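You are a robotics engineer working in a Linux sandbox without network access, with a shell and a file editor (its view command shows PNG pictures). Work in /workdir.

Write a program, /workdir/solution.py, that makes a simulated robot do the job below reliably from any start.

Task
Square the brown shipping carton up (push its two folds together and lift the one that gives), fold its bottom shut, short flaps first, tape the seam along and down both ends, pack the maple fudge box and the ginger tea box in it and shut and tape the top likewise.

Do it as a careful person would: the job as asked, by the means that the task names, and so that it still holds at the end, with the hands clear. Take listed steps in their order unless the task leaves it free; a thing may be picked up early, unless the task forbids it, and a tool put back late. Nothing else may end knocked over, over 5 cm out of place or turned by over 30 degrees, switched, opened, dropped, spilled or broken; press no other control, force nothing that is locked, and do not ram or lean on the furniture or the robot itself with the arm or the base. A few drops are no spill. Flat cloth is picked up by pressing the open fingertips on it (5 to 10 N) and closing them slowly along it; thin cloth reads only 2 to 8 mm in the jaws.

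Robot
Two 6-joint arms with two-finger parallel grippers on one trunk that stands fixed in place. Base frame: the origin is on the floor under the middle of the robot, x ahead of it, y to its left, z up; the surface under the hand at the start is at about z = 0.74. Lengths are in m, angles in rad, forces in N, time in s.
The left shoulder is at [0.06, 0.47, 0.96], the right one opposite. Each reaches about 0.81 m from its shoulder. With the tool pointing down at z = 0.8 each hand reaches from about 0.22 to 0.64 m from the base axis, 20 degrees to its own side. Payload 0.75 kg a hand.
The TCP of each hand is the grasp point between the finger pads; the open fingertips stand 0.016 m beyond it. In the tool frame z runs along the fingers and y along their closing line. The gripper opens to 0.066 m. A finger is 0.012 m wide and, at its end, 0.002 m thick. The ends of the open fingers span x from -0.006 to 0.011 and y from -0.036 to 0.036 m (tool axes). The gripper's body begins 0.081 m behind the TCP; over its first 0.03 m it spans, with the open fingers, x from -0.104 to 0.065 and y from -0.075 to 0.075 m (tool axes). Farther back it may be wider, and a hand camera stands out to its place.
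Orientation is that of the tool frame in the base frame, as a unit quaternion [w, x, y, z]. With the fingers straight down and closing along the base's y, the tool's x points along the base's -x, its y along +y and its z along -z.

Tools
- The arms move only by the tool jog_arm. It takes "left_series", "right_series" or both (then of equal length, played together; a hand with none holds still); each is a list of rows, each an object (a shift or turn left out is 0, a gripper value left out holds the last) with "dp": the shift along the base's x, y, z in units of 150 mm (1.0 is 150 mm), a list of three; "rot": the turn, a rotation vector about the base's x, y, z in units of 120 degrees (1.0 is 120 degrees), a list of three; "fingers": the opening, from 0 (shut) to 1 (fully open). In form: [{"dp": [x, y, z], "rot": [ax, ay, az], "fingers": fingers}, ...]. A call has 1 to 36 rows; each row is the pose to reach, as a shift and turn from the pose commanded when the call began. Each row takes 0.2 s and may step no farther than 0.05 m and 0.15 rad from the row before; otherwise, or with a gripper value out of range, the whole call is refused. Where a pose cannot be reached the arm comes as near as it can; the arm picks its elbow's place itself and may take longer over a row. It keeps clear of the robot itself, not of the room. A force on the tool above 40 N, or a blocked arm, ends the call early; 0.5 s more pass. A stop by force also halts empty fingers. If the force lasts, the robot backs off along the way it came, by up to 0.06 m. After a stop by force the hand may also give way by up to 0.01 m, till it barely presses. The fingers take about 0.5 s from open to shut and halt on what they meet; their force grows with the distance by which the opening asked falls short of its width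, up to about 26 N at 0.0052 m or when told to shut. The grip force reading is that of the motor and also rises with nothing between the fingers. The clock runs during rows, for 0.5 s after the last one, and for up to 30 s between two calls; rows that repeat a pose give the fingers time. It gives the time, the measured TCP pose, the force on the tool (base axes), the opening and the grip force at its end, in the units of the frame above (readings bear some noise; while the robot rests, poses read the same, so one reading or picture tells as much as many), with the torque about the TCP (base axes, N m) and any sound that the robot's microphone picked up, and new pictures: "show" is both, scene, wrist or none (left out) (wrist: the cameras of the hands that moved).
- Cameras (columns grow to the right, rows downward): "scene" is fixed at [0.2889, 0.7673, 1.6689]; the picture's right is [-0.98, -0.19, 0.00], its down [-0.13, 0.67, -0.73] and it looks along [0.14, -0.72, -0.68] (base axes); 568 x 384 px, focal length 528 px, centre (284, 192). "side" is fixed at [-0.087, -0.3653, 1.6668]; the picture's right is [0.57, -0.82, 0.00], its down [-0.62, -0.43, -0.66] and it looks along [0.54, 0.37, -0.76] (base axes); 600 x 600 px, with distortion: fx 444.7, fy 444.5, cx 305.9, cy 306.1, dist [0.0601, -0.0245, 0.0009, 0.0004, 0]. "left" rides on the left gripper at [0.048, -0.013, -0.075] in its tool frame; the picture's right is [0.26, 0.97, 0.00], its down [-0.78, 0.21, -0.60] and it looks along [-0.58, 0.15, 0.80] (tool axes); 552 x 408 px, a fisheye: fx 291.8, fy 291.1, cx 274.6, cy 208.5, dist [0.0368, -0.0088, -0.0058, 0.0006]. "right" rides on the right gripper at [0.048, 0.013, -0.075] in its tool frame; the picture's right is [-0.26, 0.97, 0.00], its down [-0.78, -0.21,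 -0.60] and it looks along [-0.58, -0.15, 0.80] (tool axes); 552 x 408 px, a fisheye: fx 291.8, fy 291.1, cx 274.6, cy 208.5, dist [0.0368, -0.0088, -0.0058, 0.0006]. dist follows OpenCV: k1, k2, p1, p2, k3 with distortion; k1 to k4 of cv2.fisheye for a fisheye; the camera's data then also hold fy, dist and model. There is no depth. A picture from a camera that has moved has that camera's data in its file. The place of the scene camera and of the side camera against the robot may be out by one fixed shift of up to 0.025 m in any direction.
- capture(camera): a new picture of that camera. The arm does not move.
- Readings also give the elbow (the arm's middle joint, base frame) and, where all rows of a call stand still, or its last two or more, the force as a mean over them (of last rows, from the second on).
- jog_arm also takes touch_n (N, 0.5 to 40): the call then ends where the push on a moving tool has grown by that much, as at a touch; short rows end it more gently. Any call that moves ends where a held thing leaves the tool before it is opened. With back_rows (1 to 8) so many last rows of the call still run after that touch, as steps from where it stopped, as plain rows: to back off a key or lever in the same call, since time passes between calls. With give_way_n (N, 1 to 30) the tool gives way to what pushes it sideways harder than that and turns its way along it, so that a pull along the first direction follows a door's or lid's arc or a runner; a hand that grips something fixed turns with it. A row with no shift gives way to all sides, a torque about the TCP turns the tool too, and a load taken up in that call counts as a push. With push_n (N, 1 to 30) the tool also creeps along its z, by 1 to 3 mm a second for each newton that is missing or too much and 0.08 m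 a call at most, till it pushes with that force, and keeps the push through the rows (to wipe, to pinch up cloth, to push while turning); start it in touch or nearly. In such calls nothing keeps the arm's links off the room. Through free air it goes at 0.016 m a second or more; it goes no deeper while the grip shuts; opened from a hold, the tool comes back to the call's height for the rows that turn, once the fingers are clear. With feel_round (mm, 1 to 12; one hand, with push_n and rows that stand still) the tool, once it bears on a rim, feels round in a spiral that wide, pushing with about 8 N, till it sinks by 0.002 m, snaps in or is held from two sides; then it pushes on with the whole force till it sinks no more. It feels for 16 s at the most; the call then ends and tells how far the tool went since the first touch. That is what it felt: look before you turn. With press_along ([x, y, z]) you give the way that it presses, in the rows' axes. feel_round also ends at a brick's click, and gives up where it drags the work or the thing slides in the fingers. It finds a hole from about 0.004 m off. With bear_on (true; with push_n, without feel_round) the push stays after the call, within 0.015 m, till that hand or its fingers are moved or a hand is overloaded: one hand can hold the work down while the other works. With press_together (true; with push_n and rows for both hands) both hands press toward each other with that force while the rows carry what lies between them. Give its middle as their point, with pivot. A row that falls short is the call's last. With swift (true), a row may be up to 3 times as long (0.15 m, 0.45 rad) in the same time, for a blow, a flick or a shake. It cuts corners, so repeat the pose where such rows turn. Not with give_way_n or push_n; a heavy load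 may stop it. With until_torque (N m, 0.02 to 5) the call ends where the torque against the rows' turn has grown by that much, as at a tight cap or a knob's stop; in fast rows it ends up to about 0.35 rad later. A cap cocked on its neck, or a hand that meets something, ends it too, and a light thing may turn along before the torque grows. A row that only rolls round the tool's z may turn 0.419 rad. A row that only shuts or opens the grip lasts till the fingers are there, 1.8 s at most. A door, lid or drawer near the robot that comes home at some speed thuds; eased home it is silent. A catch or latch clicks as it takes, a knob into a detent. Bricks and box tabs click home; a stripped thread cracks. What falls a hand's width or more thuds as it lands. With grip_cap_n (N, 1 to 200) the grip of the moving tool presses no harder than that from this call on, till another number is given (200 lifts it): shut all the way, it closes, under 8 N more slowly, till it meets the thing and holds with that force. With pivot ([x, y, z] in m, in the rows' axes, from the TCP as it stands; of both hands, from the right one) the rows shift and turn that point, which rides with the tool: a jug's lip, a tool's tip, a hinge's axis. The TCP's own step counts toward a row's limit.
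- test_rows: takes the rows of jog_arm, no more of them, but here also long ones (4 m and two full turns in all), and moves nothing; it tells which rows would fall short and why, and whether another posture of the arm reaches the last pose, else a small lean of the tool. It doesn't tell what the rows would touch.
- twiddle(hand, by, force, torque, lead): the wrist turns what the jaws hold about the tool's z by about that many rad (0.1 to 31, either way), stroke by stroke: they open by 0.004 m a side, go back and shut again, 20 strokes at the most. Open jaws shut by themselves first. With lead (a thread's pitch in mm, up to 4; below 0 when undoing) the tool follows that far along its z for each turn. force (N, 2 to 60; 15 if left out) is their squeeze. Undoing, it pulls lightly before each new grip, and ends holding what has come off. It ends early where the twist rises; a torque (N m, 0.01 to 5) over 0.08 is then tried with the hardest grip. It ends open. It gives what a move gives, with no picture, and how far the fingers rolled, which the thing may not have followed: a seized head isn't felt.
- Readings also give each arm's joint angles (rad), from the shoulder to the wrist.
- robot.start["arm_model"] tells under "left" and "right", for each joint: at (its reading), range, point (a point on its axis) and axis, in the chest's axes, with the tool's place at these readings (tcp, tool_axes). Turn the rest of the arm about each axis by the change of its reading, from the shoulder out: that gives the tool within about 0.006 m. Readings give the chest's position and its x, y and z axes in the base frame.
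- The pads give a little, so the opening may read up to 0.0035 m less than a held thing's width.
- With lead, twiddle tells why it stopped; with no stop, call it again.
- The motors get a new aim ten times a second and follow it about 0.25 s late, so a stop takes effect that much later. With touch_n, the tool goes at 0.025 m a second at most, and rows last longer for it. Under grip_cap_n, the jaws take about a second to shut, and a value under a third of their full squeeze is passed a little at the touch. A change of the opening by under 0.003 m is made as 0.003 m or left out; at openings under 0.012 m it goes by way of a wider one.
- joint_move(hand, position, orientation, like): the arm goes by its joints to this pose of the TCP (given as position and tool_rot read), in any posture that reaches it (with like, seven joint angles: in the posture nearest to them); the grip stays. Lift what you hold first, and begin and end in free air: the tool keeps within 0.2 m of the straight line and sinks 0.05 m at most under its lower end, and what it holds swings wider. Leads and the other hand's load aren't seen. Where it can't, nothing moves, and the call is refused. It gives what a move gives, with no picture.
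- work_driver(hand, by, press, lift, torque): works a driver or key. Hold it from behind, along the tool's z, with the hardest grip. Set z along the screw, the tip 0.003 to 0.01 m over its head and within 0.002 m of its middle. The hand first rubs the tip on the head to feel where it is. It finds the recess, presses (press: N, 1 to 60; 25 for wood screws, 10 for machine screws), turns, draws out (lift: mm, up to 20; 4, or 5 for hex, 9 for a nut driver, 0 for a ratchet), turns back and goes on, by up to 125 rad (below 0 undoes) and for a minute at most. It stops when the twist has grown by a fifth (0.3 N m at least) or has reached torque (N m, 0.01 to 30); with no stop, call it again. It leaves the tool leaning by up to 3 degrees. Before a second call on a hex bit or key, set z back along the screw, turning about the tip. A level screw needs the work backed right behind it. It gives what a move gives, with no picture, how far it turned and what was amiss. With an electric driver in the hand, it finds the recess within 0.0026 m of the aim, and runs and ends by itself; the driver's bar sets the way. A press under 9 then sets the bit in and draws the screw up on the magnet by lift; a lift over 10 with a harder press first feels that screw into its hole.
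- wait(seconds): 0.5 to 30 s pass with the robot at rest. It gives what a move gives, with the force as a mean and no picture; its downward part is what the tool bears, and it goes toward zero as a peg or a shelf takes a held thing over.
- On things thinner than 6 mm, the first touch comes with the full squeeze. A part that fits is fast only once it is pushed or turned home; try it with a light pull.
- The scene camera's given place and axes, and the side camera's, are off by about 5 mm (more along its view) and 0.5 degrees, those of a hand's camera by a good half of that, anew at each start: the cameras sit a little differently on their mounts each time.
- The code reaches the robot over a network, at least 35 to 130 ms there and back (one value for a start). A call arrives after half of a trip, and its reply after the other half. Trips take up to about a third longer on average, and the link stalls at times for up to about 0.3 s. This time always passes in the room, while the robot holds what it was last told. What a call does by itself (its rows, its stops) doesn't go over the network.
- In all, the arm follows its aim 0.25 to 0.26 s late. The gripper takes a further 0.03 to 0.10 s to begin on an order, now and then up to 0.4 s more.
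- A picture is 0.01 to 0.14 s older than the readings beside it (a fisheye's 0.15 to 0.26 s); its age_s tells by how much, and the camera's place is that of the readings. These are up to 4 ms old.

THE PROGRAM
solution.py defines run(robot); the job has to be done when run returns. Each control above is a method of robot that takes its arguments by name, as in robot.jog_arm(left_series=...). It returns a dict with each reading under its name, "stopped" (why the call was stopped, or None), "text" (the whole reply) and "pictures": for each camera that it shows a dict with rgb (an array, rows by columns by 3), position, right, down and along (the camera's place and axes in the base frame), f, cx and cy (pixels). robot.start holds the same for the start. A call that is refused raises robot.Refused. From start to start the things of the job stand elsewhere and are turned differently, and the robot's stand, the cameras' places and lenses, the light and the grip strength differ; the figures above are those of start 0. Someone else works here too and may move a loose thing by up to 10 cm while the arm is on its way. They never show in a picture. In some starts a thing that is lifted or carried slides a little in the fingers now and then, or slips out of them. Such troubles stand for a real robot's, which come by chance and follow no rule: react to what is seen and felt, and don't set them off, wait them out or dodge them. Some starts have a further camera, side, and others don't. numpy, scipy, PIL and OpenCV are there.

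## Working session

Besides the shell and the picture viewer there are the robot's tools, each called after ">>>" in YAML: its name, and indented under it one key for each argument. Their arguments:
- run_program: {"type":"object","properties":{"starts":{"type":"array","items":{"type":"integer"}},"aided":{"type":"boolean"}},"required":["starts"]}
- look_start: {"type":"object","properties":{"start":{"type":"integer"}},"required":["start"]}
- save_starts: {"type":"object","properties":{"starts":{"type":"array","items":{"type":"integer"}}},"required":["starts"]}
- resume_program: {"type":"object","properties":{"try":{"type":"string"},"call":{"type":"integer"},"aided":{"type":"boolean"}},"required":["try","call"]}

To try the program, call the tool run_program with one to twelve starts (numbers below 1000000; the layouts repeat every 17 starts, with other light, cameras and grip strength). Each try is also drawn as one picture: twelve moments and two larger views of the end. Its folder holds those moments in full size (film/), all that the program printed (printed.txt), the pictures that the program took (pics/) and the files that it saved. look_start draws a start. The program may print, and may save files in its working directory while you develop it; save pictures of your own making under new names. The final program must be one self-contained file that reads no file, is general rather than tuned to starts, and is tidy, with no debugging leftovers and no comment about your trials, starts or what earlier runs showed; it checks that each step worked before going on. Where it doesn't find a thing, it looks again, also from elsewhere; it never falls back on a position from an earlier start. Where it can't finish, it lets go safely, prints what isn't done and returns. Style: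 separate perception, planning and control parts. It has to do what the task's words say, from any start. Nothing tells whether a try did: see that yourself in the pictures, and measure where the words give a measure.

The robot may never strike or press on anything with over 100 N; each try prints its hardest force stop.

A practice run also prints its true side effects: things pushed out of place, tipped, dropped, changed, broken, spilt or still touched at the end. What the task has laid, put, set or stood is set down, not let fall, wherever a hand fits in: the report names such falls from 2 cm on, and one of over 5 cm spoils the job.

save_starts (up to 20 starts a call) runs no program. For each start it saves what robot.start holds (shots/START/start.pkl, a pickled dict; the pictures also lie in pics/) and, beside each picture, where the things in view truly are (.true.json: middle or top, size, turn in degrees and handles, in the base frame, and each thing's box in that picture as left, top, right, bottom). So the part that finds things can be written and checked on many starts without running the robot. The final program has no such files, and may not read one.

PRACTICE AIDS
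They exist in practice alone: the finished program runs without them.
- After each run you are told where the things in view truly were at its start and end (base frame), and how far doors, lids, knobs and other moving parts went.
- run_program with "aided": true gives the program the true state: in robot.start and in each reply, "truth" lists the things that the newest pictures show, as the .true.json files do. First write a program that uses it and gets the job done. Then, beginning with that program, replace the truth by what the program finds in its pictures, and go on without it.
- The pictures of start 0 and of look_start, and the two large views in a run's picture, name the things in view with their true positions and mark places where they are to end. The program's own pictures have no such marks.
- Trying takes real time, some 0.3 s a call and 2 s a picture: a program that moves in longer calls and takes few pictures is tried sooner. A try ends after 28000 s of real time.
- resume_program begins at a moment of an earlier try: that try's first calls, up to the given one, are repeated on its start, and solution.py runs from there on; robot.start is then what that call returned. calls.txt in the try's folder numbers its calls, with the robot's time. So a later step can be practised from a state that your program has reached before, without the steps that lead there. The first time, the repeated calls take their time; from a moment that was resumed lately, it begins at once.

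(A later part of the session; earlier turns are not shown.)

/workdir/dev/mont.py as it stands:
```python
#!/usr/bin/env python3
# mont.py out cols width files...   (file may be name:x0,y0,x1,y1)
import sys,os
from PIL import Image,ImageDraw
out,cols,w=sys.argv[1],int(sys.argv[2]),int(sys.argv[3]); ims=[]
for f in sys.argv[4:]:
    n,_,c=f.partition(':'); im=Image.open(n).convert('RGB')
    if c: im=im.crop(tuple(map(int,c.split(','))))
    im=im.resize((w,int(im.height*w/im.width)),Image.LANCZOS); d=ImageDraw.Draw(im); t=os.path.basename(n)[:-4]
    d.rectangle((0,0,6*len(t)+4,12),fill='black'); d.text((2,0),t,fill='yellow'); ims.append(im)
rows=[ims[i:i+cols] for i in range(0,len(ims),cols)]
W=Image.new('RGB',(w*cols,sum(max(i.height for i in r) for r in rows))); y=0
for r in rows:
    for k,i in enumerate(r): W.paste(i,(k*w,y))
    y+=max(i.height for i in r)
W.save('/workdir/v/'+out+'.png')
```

```bash
cd /workdir; cat src/d_plan.py
```

```text
# =====================================================================================
# Planning: each plan is a dict of legs, in the order in which they are followed
# =====================================================================================

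Leg = namedtuple('Leg', 'left right step turn settle', defaults=((), (), 0.026, 0.1, 0))


def tip_at(point, R, grip=None, load=None, x=TIP[0], y=0.0):
    """The pose that puts a point of the fingers' ends on `point`."""
    return Way(point - R @ vec(x, y, TIP[2]), R, grip, load)


def carried(way, start, goal, t=1.0):
    """The pose of a hand that has gone along with a thing a share t of the way between two places."""
    place = start.toward(goal, t)
    return way._replace(p=place.world(start.local(way.p)), R=place.R @ start.R.T @ way.R)


def carrying(way, start, goal):
    return [carried(way, start, goal, t) for t in np.linspace(0, 1, 7)]


def facing(place, yaw):
    """The same place of a thing that looks alike after half a turn, with its yaw nearest to this one."""
    return place._replace(yaw=yaw + wrap(place.yaw - yaw, 180))


def raised(hand, way):
    """The pose lifted above everything on the table."""
    wrist = way.backed(HAND).p - SHOULDER[hand]
    lifted = np.r_[wrist[:2] * min(1, 0.51 / norm(wrist[:2])), max(wrist[2], 0.27)]
    return way.shifted(lifted - wrist).loaded()


def viewpoint(hand, target, swing, radius, height, roll=0):
    """A pose that shows the target between the open fingers; the wrist is placed about the shoulder."""
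    wrist = np.r_[(SHOULDER[hand] + radius * heading(swing))[:2], height]
    sight = unit(target - wrist)
    R = frame(sight, np.cross(heading(swing + 90), sight)) @ rot_z(rad(roll)) @ rot_y(rad(15))
    return Way(wrist + HAND * R[:, 2], R, 1, ZERO)


def side_view(hand, target, variant=0):
    swing, radius, height = ((12, 0.33, 1.29), (20, 0.45, 1.25), (35, 0.28, 1.33))[variant]
    return viewpoint(hand, target, swing if hand == 'right' else -swing - 18, radius + 0.04 * (hand == 'left'), height)


def top_view(hand, target, variant=0):
    to_target = (target - SHOULDER[hand])[:2]
    swing, back, roll = ((0, 0, 0), (10, 0.08, 45), (-10, 0.08, -45))[variant]
    return viewpoint(hand, target, azimuth(to_target) + swing, np.clip(norm(to_target), 0.33, 0.5) - back, 1.25, roll)


def calibration_views(hand, target):
    swing = azimuth(target - SHOULDER[hand])
    return [viewpoint(hand, target, swing + aside, *rest) for aside, *rest in
            ((0, 0.5, 1.23, 0), (-20, 0.42, 1.22, 80), (0, 0.33, 1.33, 150), (0, 0.25, 1.18, 0), (20, 0.42, 1.22, -80))]


def plan_tray_slide(tray, goal):
    """Pinch the rim on the tray's left side and slide the tray over the table."""
    out = max((tray.u, -tray.u, tray.v, -tray.v), key=lambda d: d[1])
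    if abs(out @ tray.u) > 0.5:
        rim = tray.p + 0.103 * out
    else:
        rim = tray.p + 0.133 * out + np.clip(0.133 * tray.u[1] / out[1], -0.06, 0.06) * tray.u
    pinch = tip_at(rim + 0.0045 * Z, frame(between(80, -out, -Z), np.cross(Z, out)), 0.4)
    slide = carrying(pinch.opened(0), tray, goal)
    return dict(hover=Leg([pinch.shifted(0.07 * Z)], settle=2),
                pinch=Leg([pinch] + slide[:1] * 4, step=0.012),
                slide=Leg(slide, step=0.01),
                leave=Leg([slide[-1].opened(0.4)] * 3 + [slide[-1].opened(0.4).shifted(0.1 * Z)], step=0.015))


def plan_drag(flat, goal):
    """Press on the flat carton and slide it; it takes both hands to turn it."""
    def press(hand, x, pitch):
        inward = -SENSE[hand] * flat.u
        return tip_at(flat.at(x, 0.02, 0.011), frame(between(pitch, inward, -Z), inward), 0.5, ZERO, x=0)

    ways = dict(left=press('left', -0.14, 68), right=press('right', 0.06, 75))
    if max(reach('left', way) for way in carrying(ways['left'], flat, goal)) > 0.59:
        ways, goal = dict(right=press('right', -0.01, 70)), goal._replace(yaw=flat.yaw, y=goal.y + 0.03)

    def drag(way):
        return 2.5 * unit(way.p - carried(way, flat, goal).p)

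    def leg(path, **pace):
        return Leg(**{hand: path(way) for hand, way in ways.items()}, **pace)

    return dict(hover=leg(lambda w: [w.shifted(0.05 * Z)], settle=1),
                press=leg(lambda w: [w, w.loaded(4 * Z)], step=0.008),
                slide=leg(lambda w: carrying(w.loaded(4 * Z + drag(w)), flat, goal), step=0.008, turn=0.04),
                leave=leg(lambda w: [carried(w, flat, goal).shifted(z * Z) for z in (0, 0.06)], step=0.015))


def plan_square(flat):
    """The left hand backs one fold while the right pushes the other, lifts it and bends it past square."""
    u = flat.u
    left_fold, hinge = flat.at(-0.185, 0), flat.at(0.035, 0, BOARD)

    def left(push, z):
        R = frame(between(44, u, -Z), -flat.v)
        return tip_at(left_fold + push * u + z * Z, R, 0, y=0.0025 * np.sign(R[2, 1]))

    def right(angle, radius, push=0.0):
        R = frame(between(50, -u, -Z), -flat.v)
        return tip_at(hinge + radius * between(angle, u, Z) - push * u, R, 0.15, y=0.0075 * np.sign(R[2, 1]))

    def lift(*stages):
        return Leg([left(push / 5, 0.001) for _, push in stages],
                   [right(angle, 0.15 - angle * 7e-5, push) for angle, push in stages], step=0.005)

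    return dict(hover=Leg([left(-0.015, 0.05)], [right(18, 0.173)]),
                lower=Leg([left(-0.012, 0.012)], [right(6, 0.163)], step=0.012, settle=2),
                touch=Leg([left(-0.012, 0.001), left(0, 0.001)], [right(1.6, 0.162), right(1.9, 0.15)], step=0.003),
                push=lift((3, 0.03), (5, 0.045), (10, 0.045), (20, 0.036)),
                lift=lift((33, 0.02), (45, 0.02), (58, 0.012), (70, 0.012), (86, 0.01), (98, 0.01)),
                ease=Leg([left(-0.015, 0.004)], [right(108, 0.141, 0.006)], step=0.004),
                clear=Leg([left(-0.05, 0.02), left(-0.16, 0.15)], step=0.015),
                bend=Leg(right=[right(angle, 0.146, 0.003) for angle in (118, 128) + (136,) * 40], step=0.006),
                leave=Leg(right=[right(*stage) for stage in ((125, 0.149), (110, 0.15), (95, 0.152), (80, 0.158),
                                                             (70, 0.2))], step=0.008))


def plan_stand(tube, angle, goal):
    """Pinch the upper bottom flap and tip the tube onto its top flaps."""
    shear = 2 * SIDE * np.cos(rad(angle))
    middle = tube.at(shear / 2, 0, SIDE + BOARD / 2)
    grasp = Way(tube.at(shear + 0.05, -SIDE_RIM - 0.06, 2 * SIDE * np.sin(rad(angle)) + BOARD / 2),
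                frame(between(20, tube.v, -tube.u), tube.u), 0)
    slanted = grasp.turned(grasp.p, -tube.u, 15).opened(0.7)

    def tipped(t, clearance=0.004):
        rise = (SIDE + BOARD / 2) * (np.cos(rad(90 * t)) - 1) + ON_FLAPS * np.sin(rad(90 * t)) + clearance
        return carried(grasp.turned(middle, -tube.u, 90 * t).shifted(rise * Z), tube, goal, t)

    return dict(hover=Leg(right=[slanted.backed(0.06)], settle=2),
                pinch=Leg(right=[slanted] + [slanted.opened(0)] * 4, step=0.01),
                tip=Leg(right=[tipped(t) for t in np.linspace(1 / 6, 1, 9)] + [tipped(1, -0.002)], step=0.01),
                leave=Leg(right=[tipped(1, z).opened(0.5) for z in (0, 0, 0, 0.055)], step=0.015))


def flap_push(carton, height, wall, angle, radius, aside, torque, R, grip=0, finger=0.0):
    """A fingertip on the outer face of a flap at that angle, bearing the crease's torque."""
    out, distance, rim, _ = WALLS[wall]
    out = carton.R @ out
    normal = between(angle - 90, Z, -out)
    point = carton.at(0, 0, height + rim) + distance * out + radius * between(angle, Z, -out) + 0.002 * normal
    corner = np.tanh(5 * normal @ R)
    return tip_at(point + aside, R, grip, normal * torque / radius * np.clip(angle / 50, 0, 1),
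                  x=TIP[0] - 0.005 * corner[0], y=finger - 0.002 * corner[1])


def plan_fold(carton, height, goal):
    """Three plans: a short flap, the other short flap, and the long flaps; the last slides the carton to goal.

    Pushed from both ends at once an open tube would shear flat, so a long flap is held at first.
    The open right hand then holds both short flaps down until a long one lies on them."""
    u, v = carton.u, carton.v
    holding = frame(between(75, -u, -Z), -v)
    outer = 0.034 * np.sign(holding[:, 1] @ u)

    def left_short(angle):
        R = frame(between(45, between(25, u, v), -Z), -between(115, u, v))
        return flap_push(carton, height, 0, angle, 0.058 - 0.012 * max(angle, 0) / 90, 0.018 * v, 0.13, R)

    def right_short(angle):
        return flap_push(carton, height, 1, angle, 0.058 + 0.008 * max(angle, 0) / 90, 0.018 * v, 0.13,
                         holding, 1, outer)

    def near_long(angle, grip=0):
        hinge = carton.at(-0.094, -SIDE, height + SIDE_RIM)
        return Way(hinge + 0.058 * Z, frame(between(25, u, -Z), -Z), grip, ZERO).turned(hinge, -u, angle)

    def far_long(angle):
        return flap_push(carton, height, 3, angle, 0.06, -0.02 * u, 0.42, frame(between(50, -u, -Z), -v))

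    hold = tip_at(carton.at(0.0226, 0.018, height + 0.0288), holding, 1, 3.5 * Z - u, y=outer)
    sweep = (-20, 0, 15, 30, 45, 60, 75, 88)
    released = carried(near_long(45, 0.3), carton, goal)
    unpinched = near_long(0, 0.4)
    first = dict(
        hover=Leg([unpinched.backed(0.06)], [right_short(-28).shifted(0.05 * Z)], settle=2),
        pinch=Leg([unpinched] + [near_long(0)] * 4, step=0.012),
        fold=Leg(right=[right_short(a) for a in (-28, *sweep)], step=0.007),
        leave=Leg([unpinched] * 3 + [unpinched.backed(0.06)], step=0.012))
    second = dict(
        hover=Leg([left_short(-20).shifted(0.05 * Z)], settle=2),
        fold=Leg([left_short(a) for a in sweep], step=0.007),
        hold=Leg([left_short(93)], [hold], step=0.004, settle=1),
        leave=Leg([left_short(93).shifted(d).loaded() for d in (0.02 * Z - 0.01 * u, 0.11 * Z - 0.03 * u)], step=0.015))
    longs = dict(
        hover=Leg([unpinched.backed(0.06)], settle=1),
        pinch=first['pinch'],
        near=Leg([near_long(a) for a in (15, 30, 45, 60, 70, 80)], step=0.007),
        cross=Leg(right=[hold.shifted(0.03 * Z).loaded(), hold.shifted(0.13 * Z + 0.035 * u).loaded(),
                         far_long(-20).shifted(0.05 * Z), far_long(-20)], step=0.015, settle=1),
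        far=Leg(right=[far_long(a) for a in sweep] + [far_long(89)] * 40, step=0.007),
        ease=Leg([near_long(65), near_long(55)],
                 [way.loaded() for way in (far_long(65), far_long(40), far_long(40).shifted(0.06 * Z),
                                           far_long(40).shifted(0.08 * Z - 0.2 * Y))], step=0.015),
        slide=Leg(carrying(near_long(55), carton, goal), step=0.01),
        leave=Leg([released.opened(0)] + [released] * 3 + [released.backed(0.06)], step=0.01))
    return first, second, longs


# The tape gun, in its own axes about its middle; the tool's axes in the gun's.
GUN_WEIGHT, GUN_HALF_WIDTH = 4.5, 0.029
GUN_MASS_CENTRE, ROLLER, GUN_GRASP = vec(0.02, -0.005, 0), vec(0.1415, -0.0505, 0), vec(-0.055, -0.017, 0.004)
GUN_GRASP_AXES = frame(-Z, -X)


def gun_pose(grasp, roller, travel, lean, force=ZERO, pry=0):
    """The hand's pose for a place of the roller, the handle leaning along the travel.

    The jaws alone cannot press the roller sideways; twisted by `pry` they act as a spring that does."""
    x, y = -between(lean, Z, travel), -between(lean, travel, -Z)
    G = np.c_[x, y, np.cross(x, y)]
    weight = -GUN_WEIGHT * Z
    torque = np.cross(G @ (ROLLER - grasp), force) + np.cross(G @ (GUN_MASS_CENTRE - grasp), weight)
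    return Way(roller + G @ (grasp - ROLLER), G @ GUN_GRASP_AXES @ rot_z(rad(pry)), 0, np.r_[force + weight, torque])


def gun_lift(gun, grasp):
    """From the gun lying on its side to hanging in the hand: it is rolled up over its lower edge."""
    held = Way(gun.world(grasp + GUN_HALF_WIDTH * Z), gun.R @ GUN_GRASP_AXES, 0)
    rolled = [held.turned(gun.at(0, -0.05), gun.u, angle).shifted(z * Z).loaded(-weight * Z) for angle, z, weight in
              ((0, 0, 0), (20, 0, 2), (40, 0, 2), (62, 0.002, 2.5), (70, 0.03, 4), (85, 0.08, 5))]
    return rolled + [gun_pose(grasp, gun.p + (0.03, 0.05, 0.11), -gun.u, 20)]


def plan_take_gun(gun):
    path = gun_lift(gun, GUN_GRASP)
    return dict(hover=Leg(right=[path[0].opened(0.8).shifted(0.06 * Z)], settle=2),
                grasp=Leg(right=[path[0].opened(0.8)] + path[:1] * 5, step=0.012),
                lift=Leg(right=path[1:-1], step=0.012, turn=0.07),
                hang=Leg(right=path[-1:]))


def plan_return_gun(gun, grasp):
    path = gun_lift(gun, grasp)[::-1]
    return dict(bring=Leg(right=path[:2]),
                lay=Leg(right=path[2:], step=0.01, turn=0.07),
                leave=Leg(right=[path[-1].opened(0.8).shifted(z * Z) for z in (0, 0, 0, 0, 0.12)], step=0.02))


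def plan_close_seam(carton, height):
    """The open left hand wedges both long flaps down at the seam's near end."""
    R = frame(between(50, carton.u, -Z), -Z)

    def press(z, grip, force):
        return tip_at(carton.at(-0.075, 0, height + LID + z), R, grip, force * Z, x=0.005)

    down = press(0.001, 0.45, 13)
    return dict(hover=Leg([press(0.07, 1, 0)], settle=1),
                press=Leg([press(0.045, 1, 0), press(0.02, 1, 8), press(0.008, 0.8, 11), down], step=0.006),
                leave=Leg([down.shifted(d).loaded() for d in (ZERO, 0.04 * Z, 0.04 * Z, 0.05 * Z + 0.2 * carton.v)],
                          step=0.015))


def plan_steady(carton, height):
    """The left hand holds the carton down beside the taped seam."""
    R = frame(between(45, between(20, -carton.v, carton.u), -Z), Z)
    touch = tip_at(carton.at(0.03, 0.04, height + LID), R, 1, ZERO, x=-0.002)
    return dict(hover=Leg([touch.shifted(0.05 * Z + 0.12 * carton.v), touch.shifted(0.05 * Z),
                           touch.shifted(0.015 * Z)], settle=1),
                press=Leg([touch, touch.loaded(10 * Z)], step=0.004),
                leave=Leg([touch, touch.shifted(0.05 * Z), touch.shifted(0.05 * Z + 0.1 * carton.v)]))


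def plan_tape(carton, height, grasp):
    """Roll one strip up the far wall, along the seam toward the robot and down the near wall."""
    d = -carton.u
    wedge = plan_close_seam(carton, height)['press'].left[-1]
    steady = plan_steady(carton, height)['press'].left[-1]

    def roller(x, z, lean, force=ZERO, pry=0):
        return gun_pose(grasp, carton.at(END + 0.002 - x, 0, height + LID + z), d, lean, force, pry)

    def leg(*right, left=(), step=0.004, turn=0.05, settle=0):
        return Leg(left, right, step, turn, settle)

    far, near = FAR_LEAN, NEAR_LEAN
    return dict(
        bring=leg(roller(-0.03, 0.05, far).shifted(-0.2 * Y), step=0.026, turn=0.1),
        behind=leg(roller(-0.03, 0.04, far), roller(-0.025, -0.045, far), step=0.015, settle=2),
        far_press=leg(roller(-0.012, -0.045, far, -3 * d), roller(-0.012, -0.045, far, -6 * d, FAR_PRY),
                      left=[wedge, wedge.loaded(13 * Z + 3 * d)], step=0.003),
        far_wall=leg(roller(-0.012, -0.002, far, -6 * d, FAR_PRY)),
        far_ease=leg(roller(-0.012, -0.002, far, -3 * d, 2), left=[wedge]),
        far_edge=leg(roller(-0.012, 0.014, far, -2 * d), roller(0.006, 0.012, far, 6 * Z)),
        first_half=leg(roller(0.03, 0.012, 12, 7 * Z), roller(0.1, 0.012, 3, 7 * Z), step=0.005),
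        second_half=leg(roller(0.21, 0.012, 30, 7 * Z), step=0.008, turn=0.1),
        near_edge=leg(roller(0.222, 0.012, 40, 7 * Z), roller(0.238, 0.012, 45, 6 * Z),
                      roller(0.24, -0.004, near, d), turn=0.1),
        near_press=leg(roller(0.24, -0.004, near, 2 * d), roller(0.24, -0.004, near, 6 * d, NEAR_PRY),
                       left=[steady.loaded(10 * Z - 2 * d)]),
        near_wall=leg(roller(0.24, -0.048, near, 6 * d, NEAR_PRY)),
        near_ease=leg(roller(0.243, -0.048, near - 5), left=[steady]),
        tear=leg(roller(0.26, -0.05, 25), roller(0.29, -0.05, 10), roller(0.29, 0.06, 10), step=0.015, turn=0.1),
        leave=leg(roller(0.1, 0.07, 10).shifted(-0.3 * Y), step=0.02))


FAR_LEAN, FAR_PRY, NEAR_LEAN, NEAR_PRY = 20, 18, 61, -18


def plan_turn_over(carton, goal):
    """Squeeze the long walls between both open hands, lift, roll half a turn and set the carton down."""
    start, top, end = carton.at(0, 0, ON_FLAPS + 0.002), carton.at(0, 0, 0.21), goal.at(0, 0, ON_BOTTOM - 0.002)

    def hand(side, middle, roll, pitch=0, gap=0.0, force=7):
        out = side * carton.v
        R = rot(side * carton.u * rad(pitch)) @ rot(-carton.v * rad(roll)) @ frame(-out, Z)
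        return tip_at(middle + (SIDE + BOARD / 2 + gap) * out, R, 1, force * out, x=TIP[0] - pitch / 4000)

    def leg(*stages, **pace):
        return Leg([hand(1, *stage) for stage in stages], [hand(-1, *stage) for stage in stages], **pace)

    return dict(hover=leg((start, 0, 0, 0.04, 0), settle=2),
                squeeze=leg((start, 0, 0, 0, 0), (start, 0), step=0.006),
                lift=leg((start + 0.03 * Z, 0), (top, 0), step=0.01),
                roll=leg((top, 90), (top, 180)),
                lower=leg((end + 0.06 * Z, 180), step=0.01),
                land=leg((end - 0.002 * Z, 180, 20), (end, 180, 20, 0, 0), step=0.005),
                leave=leg((end, 180, 20, 0.02, 0), (end + 0.18 * Z, 180, 30, 0.04, 0), step=0.02))


def plan_swing(carton, height, goal):
    """Pinch the upright long flap on the right and slide the carton round."""
    pinch = Way(carton.at(0, -SIDE, height + 0.12), frame(-Z, -carton.u), 0)
    slide = carrying(pinch, carton, goal)
    return dict(hover=Leg(right=[pinch.opened(0.6).shifted(0.05 * Z)], settle=1),
                pinch=Leg(right=[pinch.opened(0.6)] + [pinch] * 4, step=0.012),
                slide=Leg(right=slide, step=0.012),
                leave=Leg(right=[slide[-1].opened(0.5).shifted(z * Z) for z in (0, 0, 0, 0.05)], step=0.012))


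def plan_pack(box, shape, carton, side):
    """Take a box by its top and stand it beside a long wall, the hand leaning away from that wall's flap."""
    box, tall = facing(box, -45), 2 * shape.blocks[0].half[2]
    grasp = Way(box.at(0, 0, tall + 0.008), frame(-Z, -box.u), 0)
    floor = carton.at(0, side * 0.032, 2 * BOARD)
    stood = Way(floor + (tall + 0.004) * Z, frame(-Z, -carton.u), 0)
    stood = stood.turned(floor - side * 0.025 * carton.v, side * carton.u, 10)
    over = stood.turned(stood.p, -carton.v, 20).shifted(0.21 * Z - 0.01 * carton.u)
    loose = (2 * shape.blocks[0].half[1] + 0.008) / 0.066
    return dict(hover=Leg([grasp.opened(1).shifted(0.05 * Z)], settle=2),
                lower=Leg([grasp.opened(1)], step=0.012, settle=1),
                grasp=Leg([grasp] * 7),
                lift=Leg([grasp.shifted(0.015 * Z)] * 2, step=0.008),
                carry=Leg([grasp.shifted(0.12 * Z), grasp.shifted(0.21 * Z).toward(over, 0.3), over,
                           stood.turned(stood.p, -carton.v, 12).shifted(0.1 * Z)], step=0.02, settle=1),
                stand=Leg([stood.shifted(0.002 * Z)], step=0.008),
                leave=Leg([stood.opened(loose).shifted(z * Z) for z in (0.002,) * 4 + (0.15,)], step=0.015))
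```

```bash
cd /workdir; cat src/f_job.py src/z_dev.py; cat dev/b.sh dev/last.sh
```

```text
# =====================================================================================
# The job
# =====================================================================================

SEEN = 0.4                                   # least agreement at which a thing counts as found
WORK = Place(0.42, -0.07, 0)                 # the middle of the space that both hands reach well


class Thing:
    """What is known of a thing: its shape, where it was last seen and which hands look at it."""

    def __init__(self, name, shape, hands, guess, turn):
        self.name, self.shape, self.hands, self.place, self.turn = name, shape, hands, guess, turn

    @property
    def middle(self):
        return self.place.at(0, 0, 0.7 * self.shape.spots[:, 2].mean())


class Job:
    def __init__(self, robot):
        self.rig = Rig(robot)
        both, left_side = ('left', 'right'), WORK.moved(0.04, 0.25)
        self.carton = Thing('carton', FLAT, both, WORK.moved(0.02, -0.1, -90), 45)
        self.tray = Thing('tray', TRAY, ('left',), left_side, 90)
        self.fudge = Thing('maple fudge box', FUDGE, ('left',), left_side, 90)
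        self.tea = Thing('ginger tea box', TEA, ('left',), left_side, 90)
        self.gun = Thing('tape gun', GUN, ('right',), WORK.moved(0, -0.45), 60)
        self.leaflet = self.tray_home = None
        self.height, self.flaps = ON_FLAPS, OPEN

    # ---- Looking ----

    def views_of(self, thing, variant=0):
        pose = top_view if len(thing.hands) == 1 else side_view
        return self.rig.look_from(**{hand: pose(hand, thing.middle, variant) for hand in thing.hands})

    def find(self, thing, *shapes):
        """Update the thing's place, searching more widely and from other viewpoints if need be."""
        for variant in range(3):
            views = self.views_of(thing, variant)
            for span, turn, enough in ((0.03, 12, SEEN + 0.15), (0.16 + 0.05 * variant, thing.turn, SEEN)):
                seen = max((locate(views, shape, thing.place, span, turn) for shape in shapes or [thing.shape]),
                           key=lambda sighting: sighting.score)
                if seen.score > enough:
                    thing.place, thing.shape = seen.place, seen.shape
                    return views
        raise Setback(f'the {thing.name} is not seen as it should be')

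    def approach(self, thing, planner, *later):
        """Bring the hands to a plan's start, planning anew if the thing is no longer where it was."""
        for _ in range(3):
            plan, planned = planner(), thing.place
            self.rig.enter(plan, *later)
            views = self.rig.look(*[hand for hand in SHOULDER if getattr(plan['hover'], hand)])
            place = refine(views, thing.shape, planned)
            if place.near(planned, 0.008, 4) and max(agreement(view, thing.shape, place) for view in views) > 0.22:
                return plan
            self.find(thing)
            if thing.place.near(planned, 0.004, 2):
                self.rig.enter(plan, *later)
                return plan
        raise Setback(f'the {thing.name} does not stay in place')

    def pinch(self, plan, hand):
        self.rig.follow(plan['pinch'])
        if not 0.001 < self.rig.arms[hand].gap < 0.009:
            raise Setback('the fingers closed beside the edge they were to pinch')

    def survey(self):
        """Find the things and calibrate both arms on the flat carton and the tray."""
        rig, marks = self.rig, (self.carton, self.tray)
        for thing, hand in zip(marks, ('right', 'left')):
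            for _ in range(2):
                views = rig.look_from(**{hand: top_view(hand, thing.middle)})
                thing.place = locate(views, thing.shape, thing.place, 0.22, thing.turn).place
            rig.swing_to(hand, [side_view(hand, WORK.p)])
        views = []
        for hand, target in (('right', self.carton.middle), ('left', (self.carton.middle + self.tray.middle) / 2)):
            for pose in calibration_views(hand, target) + [side_view(hand, self.carton.middle)]:
                views += rig.look_from(**{hand: pose})
        sightings = {}
        for thing in marks:
            found = [(view, locate([view], thing.shape, thing.place, 0.06, 10)) for view in views]
            sightings[thing.shape] = [(view, seen.place) for view, seen in found if seen.score > 0.3]
            if len(sightings[thing.shape]) < 3:
                raise Setback(f'the {thing.name} is not seen')
        places = calibrate(list(rig.arms.values()), views, sightings)
        for thing in marks:
            thing.place = places[thing.shape]
        self.find(self.gun)
        behind = WORK.moved(0.24, -0.12, -90)
        views = rig.look_from(right=viewpoint('right', behind.at(0, 0, 0.08), 40, 0.3, 1.3),
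                              left=viewpoint('left', behind.at(0, 0, 0.08), -50, 0.4, 1.3))
        self.leaflet = locate(views, LEAFLET, behind, 0.22, 20)

    def room_ahead(self):
        """The x up to which the table is free in front of the leaflet."""
        place, score, _ = self.leaflet
        if score < SEEN:
            return WORK.x + 0.14
        along = np.clip((WORK.y - place.y) / place.u[1] + vec(-0.2, 0.2), -0.21, 0.21)
        return (place.x + along * place.u[0]).min()

    # ---- Making room ----

    def squaring_place(self):
        return Place(min(WORK.x + 0.01, self.room_ahead() - 0.16), max(self.gun.place.y + 0.405, WORK.y - 0.105), -90)

    def slide_tray(self, goal, tolerance):
        for _ in range(3):
            if self.tray.place.near(facing(goal, self.tray.place.yaw), tolerance, 15):
                return
            plan = self.approach(self.tray, lambda: plan_tray_slide(self.tray.place, facing(goal, self.tray.place.yaw)))
            self.tray_home = self.tray_home or self.tray.place
            self.rig.follow(plan['pinch'], plan['slide'], plan['leave'])
            self.tray.place = goal
            self.find(self.tray)
        raise Setback('the tray does not slide to its place')

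    def clear_tray(self):
        tray = self.tray.place
        half = 0.105 * abs(tray.u[1]) + 0.135 * abs(tray.v[1])
        y = max(self.squaring_place().y + 0.345, WORK.y + 0.3) + half
        if tray.y < y:
            self.slide_tray(Place(WORK.x + 0.04, y, tray.yaw), 0.035)

    def restore_tray(self):
        if self.tray_home:
            self.find(self.tray)
            self.slide_tray(self.tray_home, 0.02)

    def align_carton(self):
        goal = self.squaring_place()
        for _ in range(5):
            self.find(self.carton)
            if self.carton.place.near(goal.moved(-0.01, 0), 0.025, 4):
                return
            plan = self.approach(self.carton, lambda: plan_drag(self.carton.place, goal))
            self.rig.follow(plan['press'], plan['slide'], plan['leave'])
            self.carton.place = goal
        raise Setback('the flat carton does not slide into reach')

    # ---- Erecting and folding ----

    def square(self):
        rig, carton = self.rig, self.carton
        plan = self.approach(carton, lambda: plan_square(carton.place))
        rig.follow(plan['lower'], plan['touch'], plan['push'])
        if norm(rig.left.pose.p - rig.right.pose.p) < 0.36:
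            raise Setback('the fold did not give')
        rig.follow(*[plan[leg] for leg in ('lift', 'ease', 'clear', 'bend', 'leave')])
        carton.shape, carton.place = lying_tube(88), carton.place.moved(-0.075, 0)
        self.find(carton, *[lying_tube(wall) for wall in range(72, 109, 3)])

    def stand(self):
        rig, carton = self.rig, self.carton
        goal = Place(min(self.squaring_place().x, WORK.x - 0.01), WORK.y + 0.01, -90)
        plan = self.approach(carton, lambda: plan_stand(carton.place, carton.shape.wall, goal))
        self.pinch(plan, 'right')
        rig.follow(plan['tip'], plan['leave'])
        self.check_carton(goal, ON_FLAPS, OPEN, carton.shape.wall + np.arange(-6, 7, 2))

    def check_carton(self, place, height, flaps, walls=(90,)):
        """Find the standing carton and measure its upper flaps."""
        carton = self.carton
        carton.shape, carton.place, self.height = standing_carton(height, flaps), place, height
        views = self.find(carton, *[standing_carton(height, flaps, wall) for wall in walls])
        self.flaps = flap_angles(views, carton.place, height, flaps, carton.shape.wall)
        carton.shape = standing_carton(height, self.flaps, carton.shape.wall)
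        carton.place = refine(views, carton.shape, carton.place)
        return views

    def taping_place(self):
        return Place(np.clip(self.room_ahead() - 0.16, WORK.x - 0.02, WORK.x + 0.015), WORK.y - 0.005, -4)

    def fold(self):
        rig, carton, goal = self.rig, self.carton, self.taping_place()
        longs = plan_fold(carton.place, self.height, goal)[2]
        first = self.approach(carton, lambda: plan_fold(carton.place, self.height, goal)[0],
                              {name: Leg(right=leg.right) for name, leg in longs.items()})
        _, second, longs = plan_fold(carton.place, self.height, goal)
        self.pinch(first, 'left')
        rig.follow(first['fold'], first['leave'])
        rig.enter(second)
        rig.follow(second['fold'], second['hold'], second['leave'])
        rig.enter(longs)
        self.pinch(longs, 'left')
        rig.follow(*[longs[leg] for leg in ('near', 'cross', 'far', 'ease', 'slide', 'leave')])
        self.check_carton(goal, self.height, CREASED)

    # ---- Taping ----

    def take_gun(self):
        rig = self.rig
        self.find(self.gun)
        plan = self.approach(self.gun, lambda: plan_take_gun(self.gun.place),
                             plan_tape(self.carton.place, self.height, GUN_GRASP))
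        rig.follow(plan['grasp'])
        if abs(rig.right.gap - 0.0217) > 0.002:
            raise Setback("the tape gun's handle is not in the fingers")
        rig.look('right')
        rig.follow(plan['lift'], plan['hang'])
        self.grasp = GUN_GRASP

    def roll(self, *legs):
        plan = plan_tape(self.carton.place, self.height, self.grasp)
        return self.rig.follow(*[plan[leg] for leg in legs])

    def close_seam(self):
        self.roll('bring')
        wedge = plan_close_seam(self.carton.place, self.height)
        self.rig.enter(wedge)
        self.rig.follow(wedge['press'])

    def tape(self):
        rig = self.rig
        wedge, steady = plan_close_seam(self.carton.place, self.height), plan_steady(self.carton.place, self.height)
        rig.look('right')
        self.roll('behind', 'far_press', 'far_wall', 'far_ease')
        rig.look('right')
        self.grasp = GUN_GRASP - 0.006 * X
        self.roll('far_edge', 'first_half')
        rig.follow(wedge['leave'])
        self.roll('second_half')
        rig.enter(steady)
        rig.follow(steady['press'])
        self.roll('near_edge', 'near_press', 'near_wall', 'near_ease', 'tear', 'leave')
        rig.follow(steady['leave'])
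        rig.look('right')

    def return_gun(self):
        self.rig.follow(*plan_return_gun(self.gun.place, self.grasp).values())
        self.check_carton(self.carton.place, self.height, SHUT)

    # ---- Turning and packing ----

    def turn_over(self):
        carton = self.carton
        plan = self.approach(carton, lambda: plan_turn_over(carton.place, carton.place))
        self.rig.follow(*list(plan.values())[1:])
        self.check_carton(carton.place, ON_BOTTOM, OPEN)

    def swing(self):
        carton, goal = self.carton, WORK.moved(-0.02, 0.09, -90)
        plan = self.approach(carton, lambda: plan_swing(carton.place, self.height, goal))
        self.rig.follow(plan['pinch'], plan['slide'], plan['leave'])
        self.check_carton(goal, self.height, OPEN)

    def pack(self, box, side):
        rig = self.rig
        box.place = self.tray.place
        self.find(box)
        plan = self.approach(box, lambda: plan_pack(box.place, box.shape, self.carton.place, side))
        rig.follow(plan['lower'])
        rig.follow(plan['grasp'], grip_cap_n=10)
        rig.follow(plan['lift'], plan['carry'])
        rig.look('left')
        rig.follow(plan['stand'])
        rig.follow(plan['leave'], grip_cap_n=200)
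        self.check_carton(self.carton.place, ON_BOTTOM, OPEN)

    def steps(self):
        taping = [self.fold, self.take_gun, self.close_seam, self.tape, self.return_gun]
        return [self.survey, self.clear_tray, self.align_carton, self.square, self.stand, *taping, self.turn_over,
                self.swing, lambda: self.pack(self.fudge, 1), lambda: self.pack(self.tea, -1), *taping, self.restore_tray]


# ---------------- practice harness (not part of the final program) ----------------
import pickle, time, sys, traceback, copy
_log=open('log.txt','w')
def say(*a): _log.write(' '.join(map(str,a))+'\n'); _log.flush()
ii=lambda v:'('+','.join(str(int(round(x))) for x in v)+')'
mm=lambda v:ii(1000*np.asarray(v))
class Spy:
    def __init__(s,r): s.__dict__.update(r=r,n=0,T={},fresh=set(),t=0,start=r.start,Refused=r.Refused,pics=open('views.pkl','wb'),npic=0,job=None)
    def __getattr__(s,k):
        def g(**kw):
            r=getattr(s.r,k)(**kw); s.n+=1; s.t=r.get('time',s.t)
            if k in('jog_arm','joint_move'): s.fresh=set()
            for t in r.get('truth') or []: nm=t['name'].replace('brown shipping carton ',''); s.T[nm]=t; s.fresh.add(nm)
            if k=='capture' and kw['camera'] in SHOULDER:
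                h=kw['camera']; p=dict(r['pictures'][h]); p['rgb']=cv2.imencode('.png',p['rgb'])[1]
                pickle.dump((s.n,h,(lambda a:(tuple(a.reading),a.q,a.gap))(s.job.rig.arms[h]),p,s.job.rig.arms[h].error,dict(s.T)),s.pics); s.pics.flush()
            ex=[l for l in r['text'].split('\n') if not l.startswith(('left_','right_','chest','time','right joints','left joints','stops so far'))]
            if ex and k!='capture': say('    !',s.n,' | '.join(ex)[:160])
            s.last=r; return r
        return g
def plain(o):
    if isinstance(o,Place): return ('P',tuple(o))
    if isinstance(o,Way): return ('W',tuple(o))
    if isinstance(o,Block): return ('B',tuple(o))
    if isinstance(o,(Thing,Shape,Arm)): return ('O',type(o).__name__,{k:plain(v) for k,v in o.__dict__.items()})
    if isinstance(o,(list,tuple)): return ('L',[plain(v) for v in o])
    return ('V',o)
def unplain(o):
    if o[0]=='O': x=object.__new__(globals()[o[1]]); x.__dict__.update({k:unplain(v) for k,v in o[2].items()}); return x
    return {'P':lambda v:Place(*v),'W':lambda v:Way(*v),'B':lambda v:Block(*v),'L':lambda v:[unplain(i) for i in v],'V':lambda v:v}[o[0]](o[1])
def cstate(S):
    T=S.T
    try:
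        o=(vec(*T['front bottom flap']['pivot'])+T['front top flap']['pivot'])/2; u=vec(*T['back wall']['pivot'])-T['left wall']['pivot']; f=lambda k:T[k]['now'] if k in T else -99
        old=sum(k not in S.fresh for k in('front bottom flap','front top flap','back wall','left wall'))
        S.prev,last=S.__dict__.get('cur'),None; S.cur='C%s az%.0f w%d b%s t%s%s'%(mm((o+T['back wall']['centre'])/2),azimuth(u),f('left wall'),*[ii([f(k+e) for k in('left','right','front','back')]) for e in(' bottom flap',' top flap')],'?' if old>2 else ''); return '' if S.cur.strip('?')==(S.prev or '').strip('?') else S.cur.replace('(0,0,0,0)','')
    except KeyError: return ''
def spy_on(S):
    names={}; G=globals()
    def named(f):
        def g(*a):
            r=f(*a)
            for p in(r if isinstance(r,tuple) else [r]):
                for k,l in p.items(): names[id(l)]=(k,l)
            return r
        return g
    for k in [k for k in G if k.startswith('plan_')]: G[k]=named(G[k])
    fo=Rig.follow
    def follow(self,*legs,**kw):
        t=''
        for l in legs:
            nm=names.get(id(l),('',))[0]
            try: t+=fo(self,l,**kw)
            finally:
                if nm:
                    if nm in SNAP: S.capture(camera='scene'); S.capture(camera='side') if 'side' in S.start['pictures'] else 0
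                    g=S.T.get('red tape gun'); a=self.right; sl=''
                    if g and 'red tape gun' in S.fresh and abs(a.gap-.023)<.005:
                        Gm=a.pose.R@GUN_GRASP_AXES.T; sl='slip'+mm(Gm.T@(vec(*g['centre'])-a.pose.p)+GUN_GRASP)
                    if nm!='hover': say('   ',S.n,nm,*['%s%sg%.1f'%(a.hand[0],mm(a.pose.p-a.aim.p),1e3*a.gap) for a,p in zip((self.left,self.right),l) if p],cstate(S),sl)
        return t
    Rig.follow=follow; lo=locate; po=posture; ag=agreement; re=refine
    def loc(views,shape,guess,span,turn):
        s=lo(views,shape,guess,span,turn)
        S.seen.append((s,span))
        if shape.colour=='white': told(s,span)
        return s
    S.seen=[]; fi=Job.find
    def find(self,*a):
        S.seen=[]
        try: return fi(self,*a)
        finally: told(*max(S.seen,key=lambda x:(x[1]==S.seen[-1][1],x[0].score)))
    Job.find=find
    def told(s,span):
        shape=s.shape; say('  see','w%d'%shape.wall,S.n,shape.colour,span,mm(s.place[:2]),'%.1f s%.2f'%(s.place.yaw,s.score),cstate(S) if shape.colour=='brown' else [(mm(t['centre'][:2]),t['yaw']) for k,t in S.T.items() if dict(green='tray',red='gun',orange='fudge',purple='tea box',white='leaf')[shape.colour] in k])
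        return s
    def pos(hand,path,near):
        q,m=po(hand,path,near); r=max(reach(hand,w) for w in path)
        if m<.05 or r>.595: say('  posture',hand,ii(deg(q)),'margin %.2f reach %.3f'%(m,r))
        return q,m
    def ref(views,shape,place):
        p=re(views,shape,place)
        if sys._getframe(1).f_code.co_name in('approach','check_carton'): say('  ',sys._getframe(1).f_code.co_name,S.n,mm(p.p-place.p),'%.1f'%(p.yaw-place.yaw),ii([100*ag(v,shape,p) for v in views]),ii(S.job.flaps) if len(shape.blocks)==8 else '')
        return p
    G.update(locate=loc,posture=pos,refine=ref)
def run(robot):
    S=Spy(robot); spy_on(S); job=S.job=Job(S); first=0; out=open('state.pkl','wb')
    if RESUME:
        f=open('/workdir/runs/%s/state.pkl'%RESUME[0],'rb')
        while S.n<RESUME[1]: S.n,first,st,arms,S.T=pickle.load(f)
        job.__dict__.update({k:unplain(v) for k,v in st.items()})
        for h in arms: job.rig.arms[h].__dict__.update(unplain(arms[h]).__dict__); job.rig.arms[h].read(robot.start)
    for i,step in list(enumerate(job.steps()))[first:]:
        pickle.dump((S.n,i,{k:plain(v) for k,v in job.__dict__.items() if k!='rig'},{h:plain(a) for h,a in job.rig.arms.items()},S.T),out); out.flush()
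        say('STEP',i,step.__name__,'call',S.n,'t %.0f'%S.t)
        if i>LAST: break
        try: step()
        except Exception as e: say('FAIL',traceback.format_exc()[-500:] if not isinstance(e,Setback) else e); S.capture(camera='scene'); break
        if i==0:
            for a in job.rig.arms.values(): say('  cal',ii(10*deg(a.error[:6])),mm(a.error[6:9]),ii(10*deg(a.error[9:])))
#!/bin/bash
# b.sh LAST [try call] : practice build (env SNAP="leg leg" = legs after which fixed cameras are captured)
cd /workdir/src; R=None; [ -n "$2" ] && R="('$2',$3)"
( cat [a-f]_*.py z_dev.py; echo "LAST=$1; RESUME=$R; SNAP='$SNAP'.split()" ) > ../solution.py; python3 -m py_compile ../solution.py && echo built $(date +%T)
#!/bin/bash
# last.sh [n pics for montage] [cols] [width]
cd /workdir/runs; d=$(ls -d */ | tail -1); ln -sfn /workdir/runs/$d /workdir/L; echo $d $(date +%T); ls $d/pics/*.png 2>/dev/null | tail -14 | xargs -r -n1 basename | sed 's/.png//' | tr '\n' ' '; echo; cut -c1-220 $d/log.txt
[ -n "$1" ] && python3 /workdir/dev/mont.py a ${2:-3} ${3:-480} $(ls $d/pics/*.png | tail -$1); true
```

```bash
cd /workdir/dev; cat off.py; cat rep.py; cat mont.py; SNAP="far_press near_wall" ./b.sh 99
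```

```text
import pickle,time,sys,json,glob
for f in('a_geo','b_see','c_things','d_plan','e_ctl','f_job'): exec(compile(open(f'/workdir/src/{f}.py').read(),f,'exec'))
np.set_printoptions(precision=3,suppress=True,linewidth=200)
ii=lambda v:'('+','.join(str(int(round(x))) for x in v)+')'
mm=lambda v:ii(1000*np.asarray(v))
class FA:
    def __init__(s,h): s.hand=h; s.error=np.zeros(12)
    def read(s,r):
        h=s.hand; q=r[h+'_tool_rot']; s.reading=Way(vec(*r[h+'_position']),Rotation.from_quat(list(q[1:])+[q[0]]).as_matrix()); s.q=inverse(h,s.reading,vec(*r[h+'_joint angles'])[[0,1,3,4,5,6]]); s.gap=r[h+'_finger_gap']
def load(run):
    D,T=pickle.load(open(f'/workdir/runs/{run}/id.pkl','rb')); A={h:FA(h) for h in SHOULDER}; V=[]
    for h,r,pic in D: A[h].read(r); V.append(View(pic,A[h])); V[-1].r=r
    return A,V,T
def tplace(t): return Place(*t['centre'][:2],t['yaw'])
def tflat(T):
    a=vec(*T['left wall']['centre']); b=vec(*T['back wall']['pivot']); u=unit((b-a)*(1,1,0)); o=(a+.11*u+b-.185*u)/2; return Place(*o[:2],azimuth(u))
def err(a,b,per=360): return '(%.0f,%.0f,%.1f)'%(1e3*(a.x-b.x),1e3*(a.y-b.y),wrap(a.yaw-b.yaw,per))
def draw(v,items,k=1):
    im=np.uint8(v.rgb*(.5+.5*v.free[...,None])); im=cv2.resize(im,None,fx=k,fy=k,interpolation=cv2.INTER_CUBIC)
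    for sh,pl in items:
        e=sh.edges(v,pl)
        for p,d in zip(v.project(pl.world(e.points)),e.dark): cv2.circle(im,tuple(np.int32(((p+.5)*k-.5)*8).tolist()),10,(0,0,255) if d else (0,255,255),-1,cv2.LINE_AA,3)
    return im
def sheet(ims,cols,name='a',w=None):
    if w: ims=[cv2.resize(i,(w,int(i.shape[0]*w/i.shape[1])),interpolation=cv2.INTER_AREA) for i in ims]
    H=max(i.shape[0] for i in ims); W=max(i.shape[1] for i in ims); o=np.zeros((H*(-(-len(ims)//cols)),W*cols,3),np.uint8)
    for n,i in enumerate(ims): o[n//cols*H:n//cols*H+i.shape[0],n%cols*W:n%cols*W+i.shape[1]]=i
    cv2.imwrite(f'/workdir/v/{name}.png',o[...,::-1])
def startviews(n,A):
    r=pickle.load(open(f'/workdir/shots/{n}/start.pkl','rb')); o=[]
    for h in A: A[h].read(r); o.append(View(r['pictures'][h],A[h]))
    return o
def loadcal(n):
    A,V,T=load(f'054_start{n}')
    for h,e in pickle.load(open(f'cal{n}.pkl','rb')).items(): A[h].error=e
    return A,V+startviews(n,A),T
def ortho(v,pl,z,xr,yr,res=.0005):
    x,y=np.meshgrid(np.arange(*xr,res),np.arange(yr[1],yr[0],-res)); im=np.uint8(sample(v.rgb,v.project(pl.world(np.stack([x,y,z+0*x],-1)))))
    g=(abs(wrap(x,.02))<res/2)|(abs(wrap(y,.02))<res/2); im[g]=im[g]*.6+(0,100,100); im[(abs(x)<res/2)|(abs(y)<res/2)]=(0,0,255); return im
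def runviews(run):
    f=open(f'/workdir/runs/{run}/views.pkl','rb'); A={h:FA(h) for h in SHOULDER}; V={}
    while f.peek(1):
        n,h,r,p,e,T=pickle.load(f); p['rgb']=cv2.imdecode(p['rgb'],1); setarm(A[h],r,p); A[h].error=e; V[n]=(p,copy.copy(A[h]),A[h],T)
    class L(dict):
        def __getitem__(s,n): p,a,b,T=V[n]; v=View(p,a); v.arm=b; v.T=T; return v
    return L(V)
import copy

def setarm(a,r,p):
    if isinstance(r,tuple): a.reading,a.q,a.gap=Way(*r[0]),r[1],r[2]; return
    m=startviews(0,{a.hand:FA(a.hand)})[0].mount; R=Rotation.from_matrix(np.c_[p['right'],p['down'],p['along']]).as_matrix()@m[1].T; a.reading=Way(p['position']-R@m[0],R); a.q=inverse(a.hand,a.reading); a.gap=.066
def rep(f,*pairs):
    f='/workdir/src/'+f+'.py'; s=open(f).read()
    for a,b in zip(pairs[::2],pairs[1::2]):
        if isinstance(a,tuple): i=s.index(a[0]); j=s.index(a[1],i+1) if a[1] else len(s); s=s[:i]+b+s[j:]
        else: assert s.count(a)==1,(s.count(a),a); s=s.replace(a,b)
    open(f,'w').write(s)
#!/usr/bin/env python3
# mont.py out cols width files...   (file may be name:x0,y0,x1,y1)
import sys,os
from PIL import Image,ImageDraw
out,cols,w=sys.argv[1],int(sys.argv[2]),int(sys.argv[3]); ims=[]
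for f in sys.argv[4:]:
    n,_,c=f.partition(':'); im=Image.open(n).convert('RGB')
    if c: im=im.crop(tuple(map(int,c.split(','))))
    im=im.resize((w,int(im.height*w/im.width)),Image.LANCZOS); d=ImageDraw.Draw(im); t=os.path.basename(n)[:-4]
    d.rectangle((0,0,6*len(t)+4,12),fill='black'); d.text((2,0),t,fill='yellow'); ims.append(im)
rows=[ims[i:i+cols] for i in range(0,len(ims),cols)]
W=Image.new('RGB',(w*cols,sum(max(i.height for i in r) for r in rows))); y=0
for r in rows:
    for k,i in enumerate(r): W.paste(i,(k*w,y))
    y+=max(i.height for i in r)
W.save('/workdir/v/'+out+'.png')
built 18:22:44
```

>>> run_program:
  starts: [4]
  aided: true

```text
start 4: the program ran to its end; ended at 223 s after 137 calls; force stops 0; side effects: parcel tray was pushed out of place; picture: runs/056_start4/film.png
truly, at the start (base frame, m): brown shipping carton middle [0.447, -0.125, 0.742], turned -91.0 degrees; maple fudge box middle [0.535, 0.16, 0.78], turned -136.0 degrees; brown shipping carton inside top [0.403, -0.124, 0.818], turned -91.0 degrees; ginger tea box middle [0.454, 0.244, 0.779], turned -136.0 degrees; treat tray middle [0.492, 0.204, 0.745], turned -136.0 degrees; brown shipping carton back bottom flap middle [0.355, -0.273, 0.751], turned to 0.0 degrees (shut 90.0, open 0.0); brown shipping carton front bottom flap middle [0.359, -0.123, 0.742], turned to 0.0 degrees (shut 90.0, open 0.0); brown shipping carton left bottom flap middle [0.363, -0.088, 0.748], turned to 0.0 degrees (shut 90.0, open 0.0); brown shipping carton right bottom flap middle [0.358, -0.308, 0.744], turned to -0.0 degrees (shut 90.0, open 0.0); brown shipping carton back wall middle [0.444, -0.275, 0.751], turned to 178.0 degrees (shut 90.0, open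 0.0); brown shipping carton left wall middle [0.448, -0.09, 0.748], turned to 2.0 degrees (shut 90.0, open 0.0); brown shipping carton right wall middle [0.443, -0.311, 0.744], turned to 2.0 degrees (shut 90.0, open 0.0); brown shipping carton left top flap middle [0.533, -0.092, 0.748], turned to 0.0 degrees (shut 90.0, open 0.0); brown shipping carton back top flap middle [0.532, -0.277, 0.751], turned to 0.0 degrees (shut 90.0, open 0.0); brown shipping carton front top flap middle [0.536, -0.128, 0.742], turned to 0.0 degrees (shut 90.0, open 0.0); brown shipping carton right top flap middle [0.528, -0.312, 0.744], turned to -0.0 degrees (shut 90.0, open 0.0)
truly, at the end (base frame, m): brown shipping carton middle [0.321, -0.099, 0.866], turned -78.0 degrees; maple fudge box middle [0.497, 0.339, 0.78], turned -138.0 degrees; brown shipping carton inside top [0.396, -0.082, 0.911], turned -78.0 degrees; ginger tea box middle [0.419, 0.426, 0.779], turned -138.0 degrees; brown shipping carton left bottom flap middle [0.372, 0.026, 0.951], turned to 0.7 degrees (shut 90.0, open 0.0); brown shipping carton right bottom flap middle [0.419, -0.193, 0.951], turned to -0.0 degrees (shut 90.0, open 0.0); brown shipping carton left wall middle [0.372, 0.026, 0.866], turned to 89.2 degrees (shut 90.0, open 0.0); brown shipping carton back bottom flap middle [0.471, -0.068, 0.955], turned to -0.1 degrees (shut 90.0, open 0.0); brown shipping carton front bottom flap middle [0.321, -0.098, 0.955], turned to 0.2 degrees (shut 90.0, open 0.0); brown shipping carton right wall middle [0.42, -0.193, 0.866], turned to 89.2 degrees (shut 90.0, open 0.0); brown shipping carton left top flap middle [0.372, 0.026, 0.782], turned to 0.0 degrees (shut 90.0, open 0.0); brown shipping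 carton back wall middle [0.471, -0.068, 0.866], turned to 90.8 degrees (shut 90.0, open 0.0); brown shipping carton front top flap middle [0.321, -0.098, 0.778], turned to 1.4 degrees (shut 90.0, open 0.0); brown shipping carton right top flap middle [0.419, -0.193, 0.782], turned to -0.0 degrees (shut 90.0, open 0.0); brown shipping carton back top flap middle [0.471, -0.068, 0.778], turned to 0.0 degrees (shut 90.0, open 0.0); carton leaflet middle [0.777, -0.246, 0.873], turned -91.0 degrees
truly, parts that move: brown shipping carton back bottom flap turns from 90 (shut) to 0 (open) degrees: 0 at the start, -6.3 to 0 on the way, -0.1 at the end; brown shipping carton front bottom flap turns from 90 (shut) to 0 (open) degrees: 0 at the start, 0 to 0.2 on the way, 0.2 at the end; brown shipping carton left bottom flap turns from 90 (shut) to 0 (open) degrees: 0 at the start, 0 to 0.7 on the way, 0.7 at the end; brown shipping carton right bottom flap turns from 90 (shut) to 0 (open) degrees: -0 at the start, -0 to -0 on the way, -0 at the end; brown shipping carton back wall turns from 90 (shut) to 0 (open) degrees: 178 at the start, 45 to 178 on the way, 90.8 at the end; brown shipping carton left wall turns from 90 (shut) to 0 (open) degrees: 2 at the start, 2 to 135 on the way, 89.2 at the end; brown shipping carton right wall turns from 90 (shut) to 0 (open) degrees: 2 at the start, 2 to 135 on the way, 89.2 at the end; brown shipping carton left top flap turns from 90 (shut) to 0 (open) degrees: 0 at the start, 0 to 0 on the way, 0 at the end
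```

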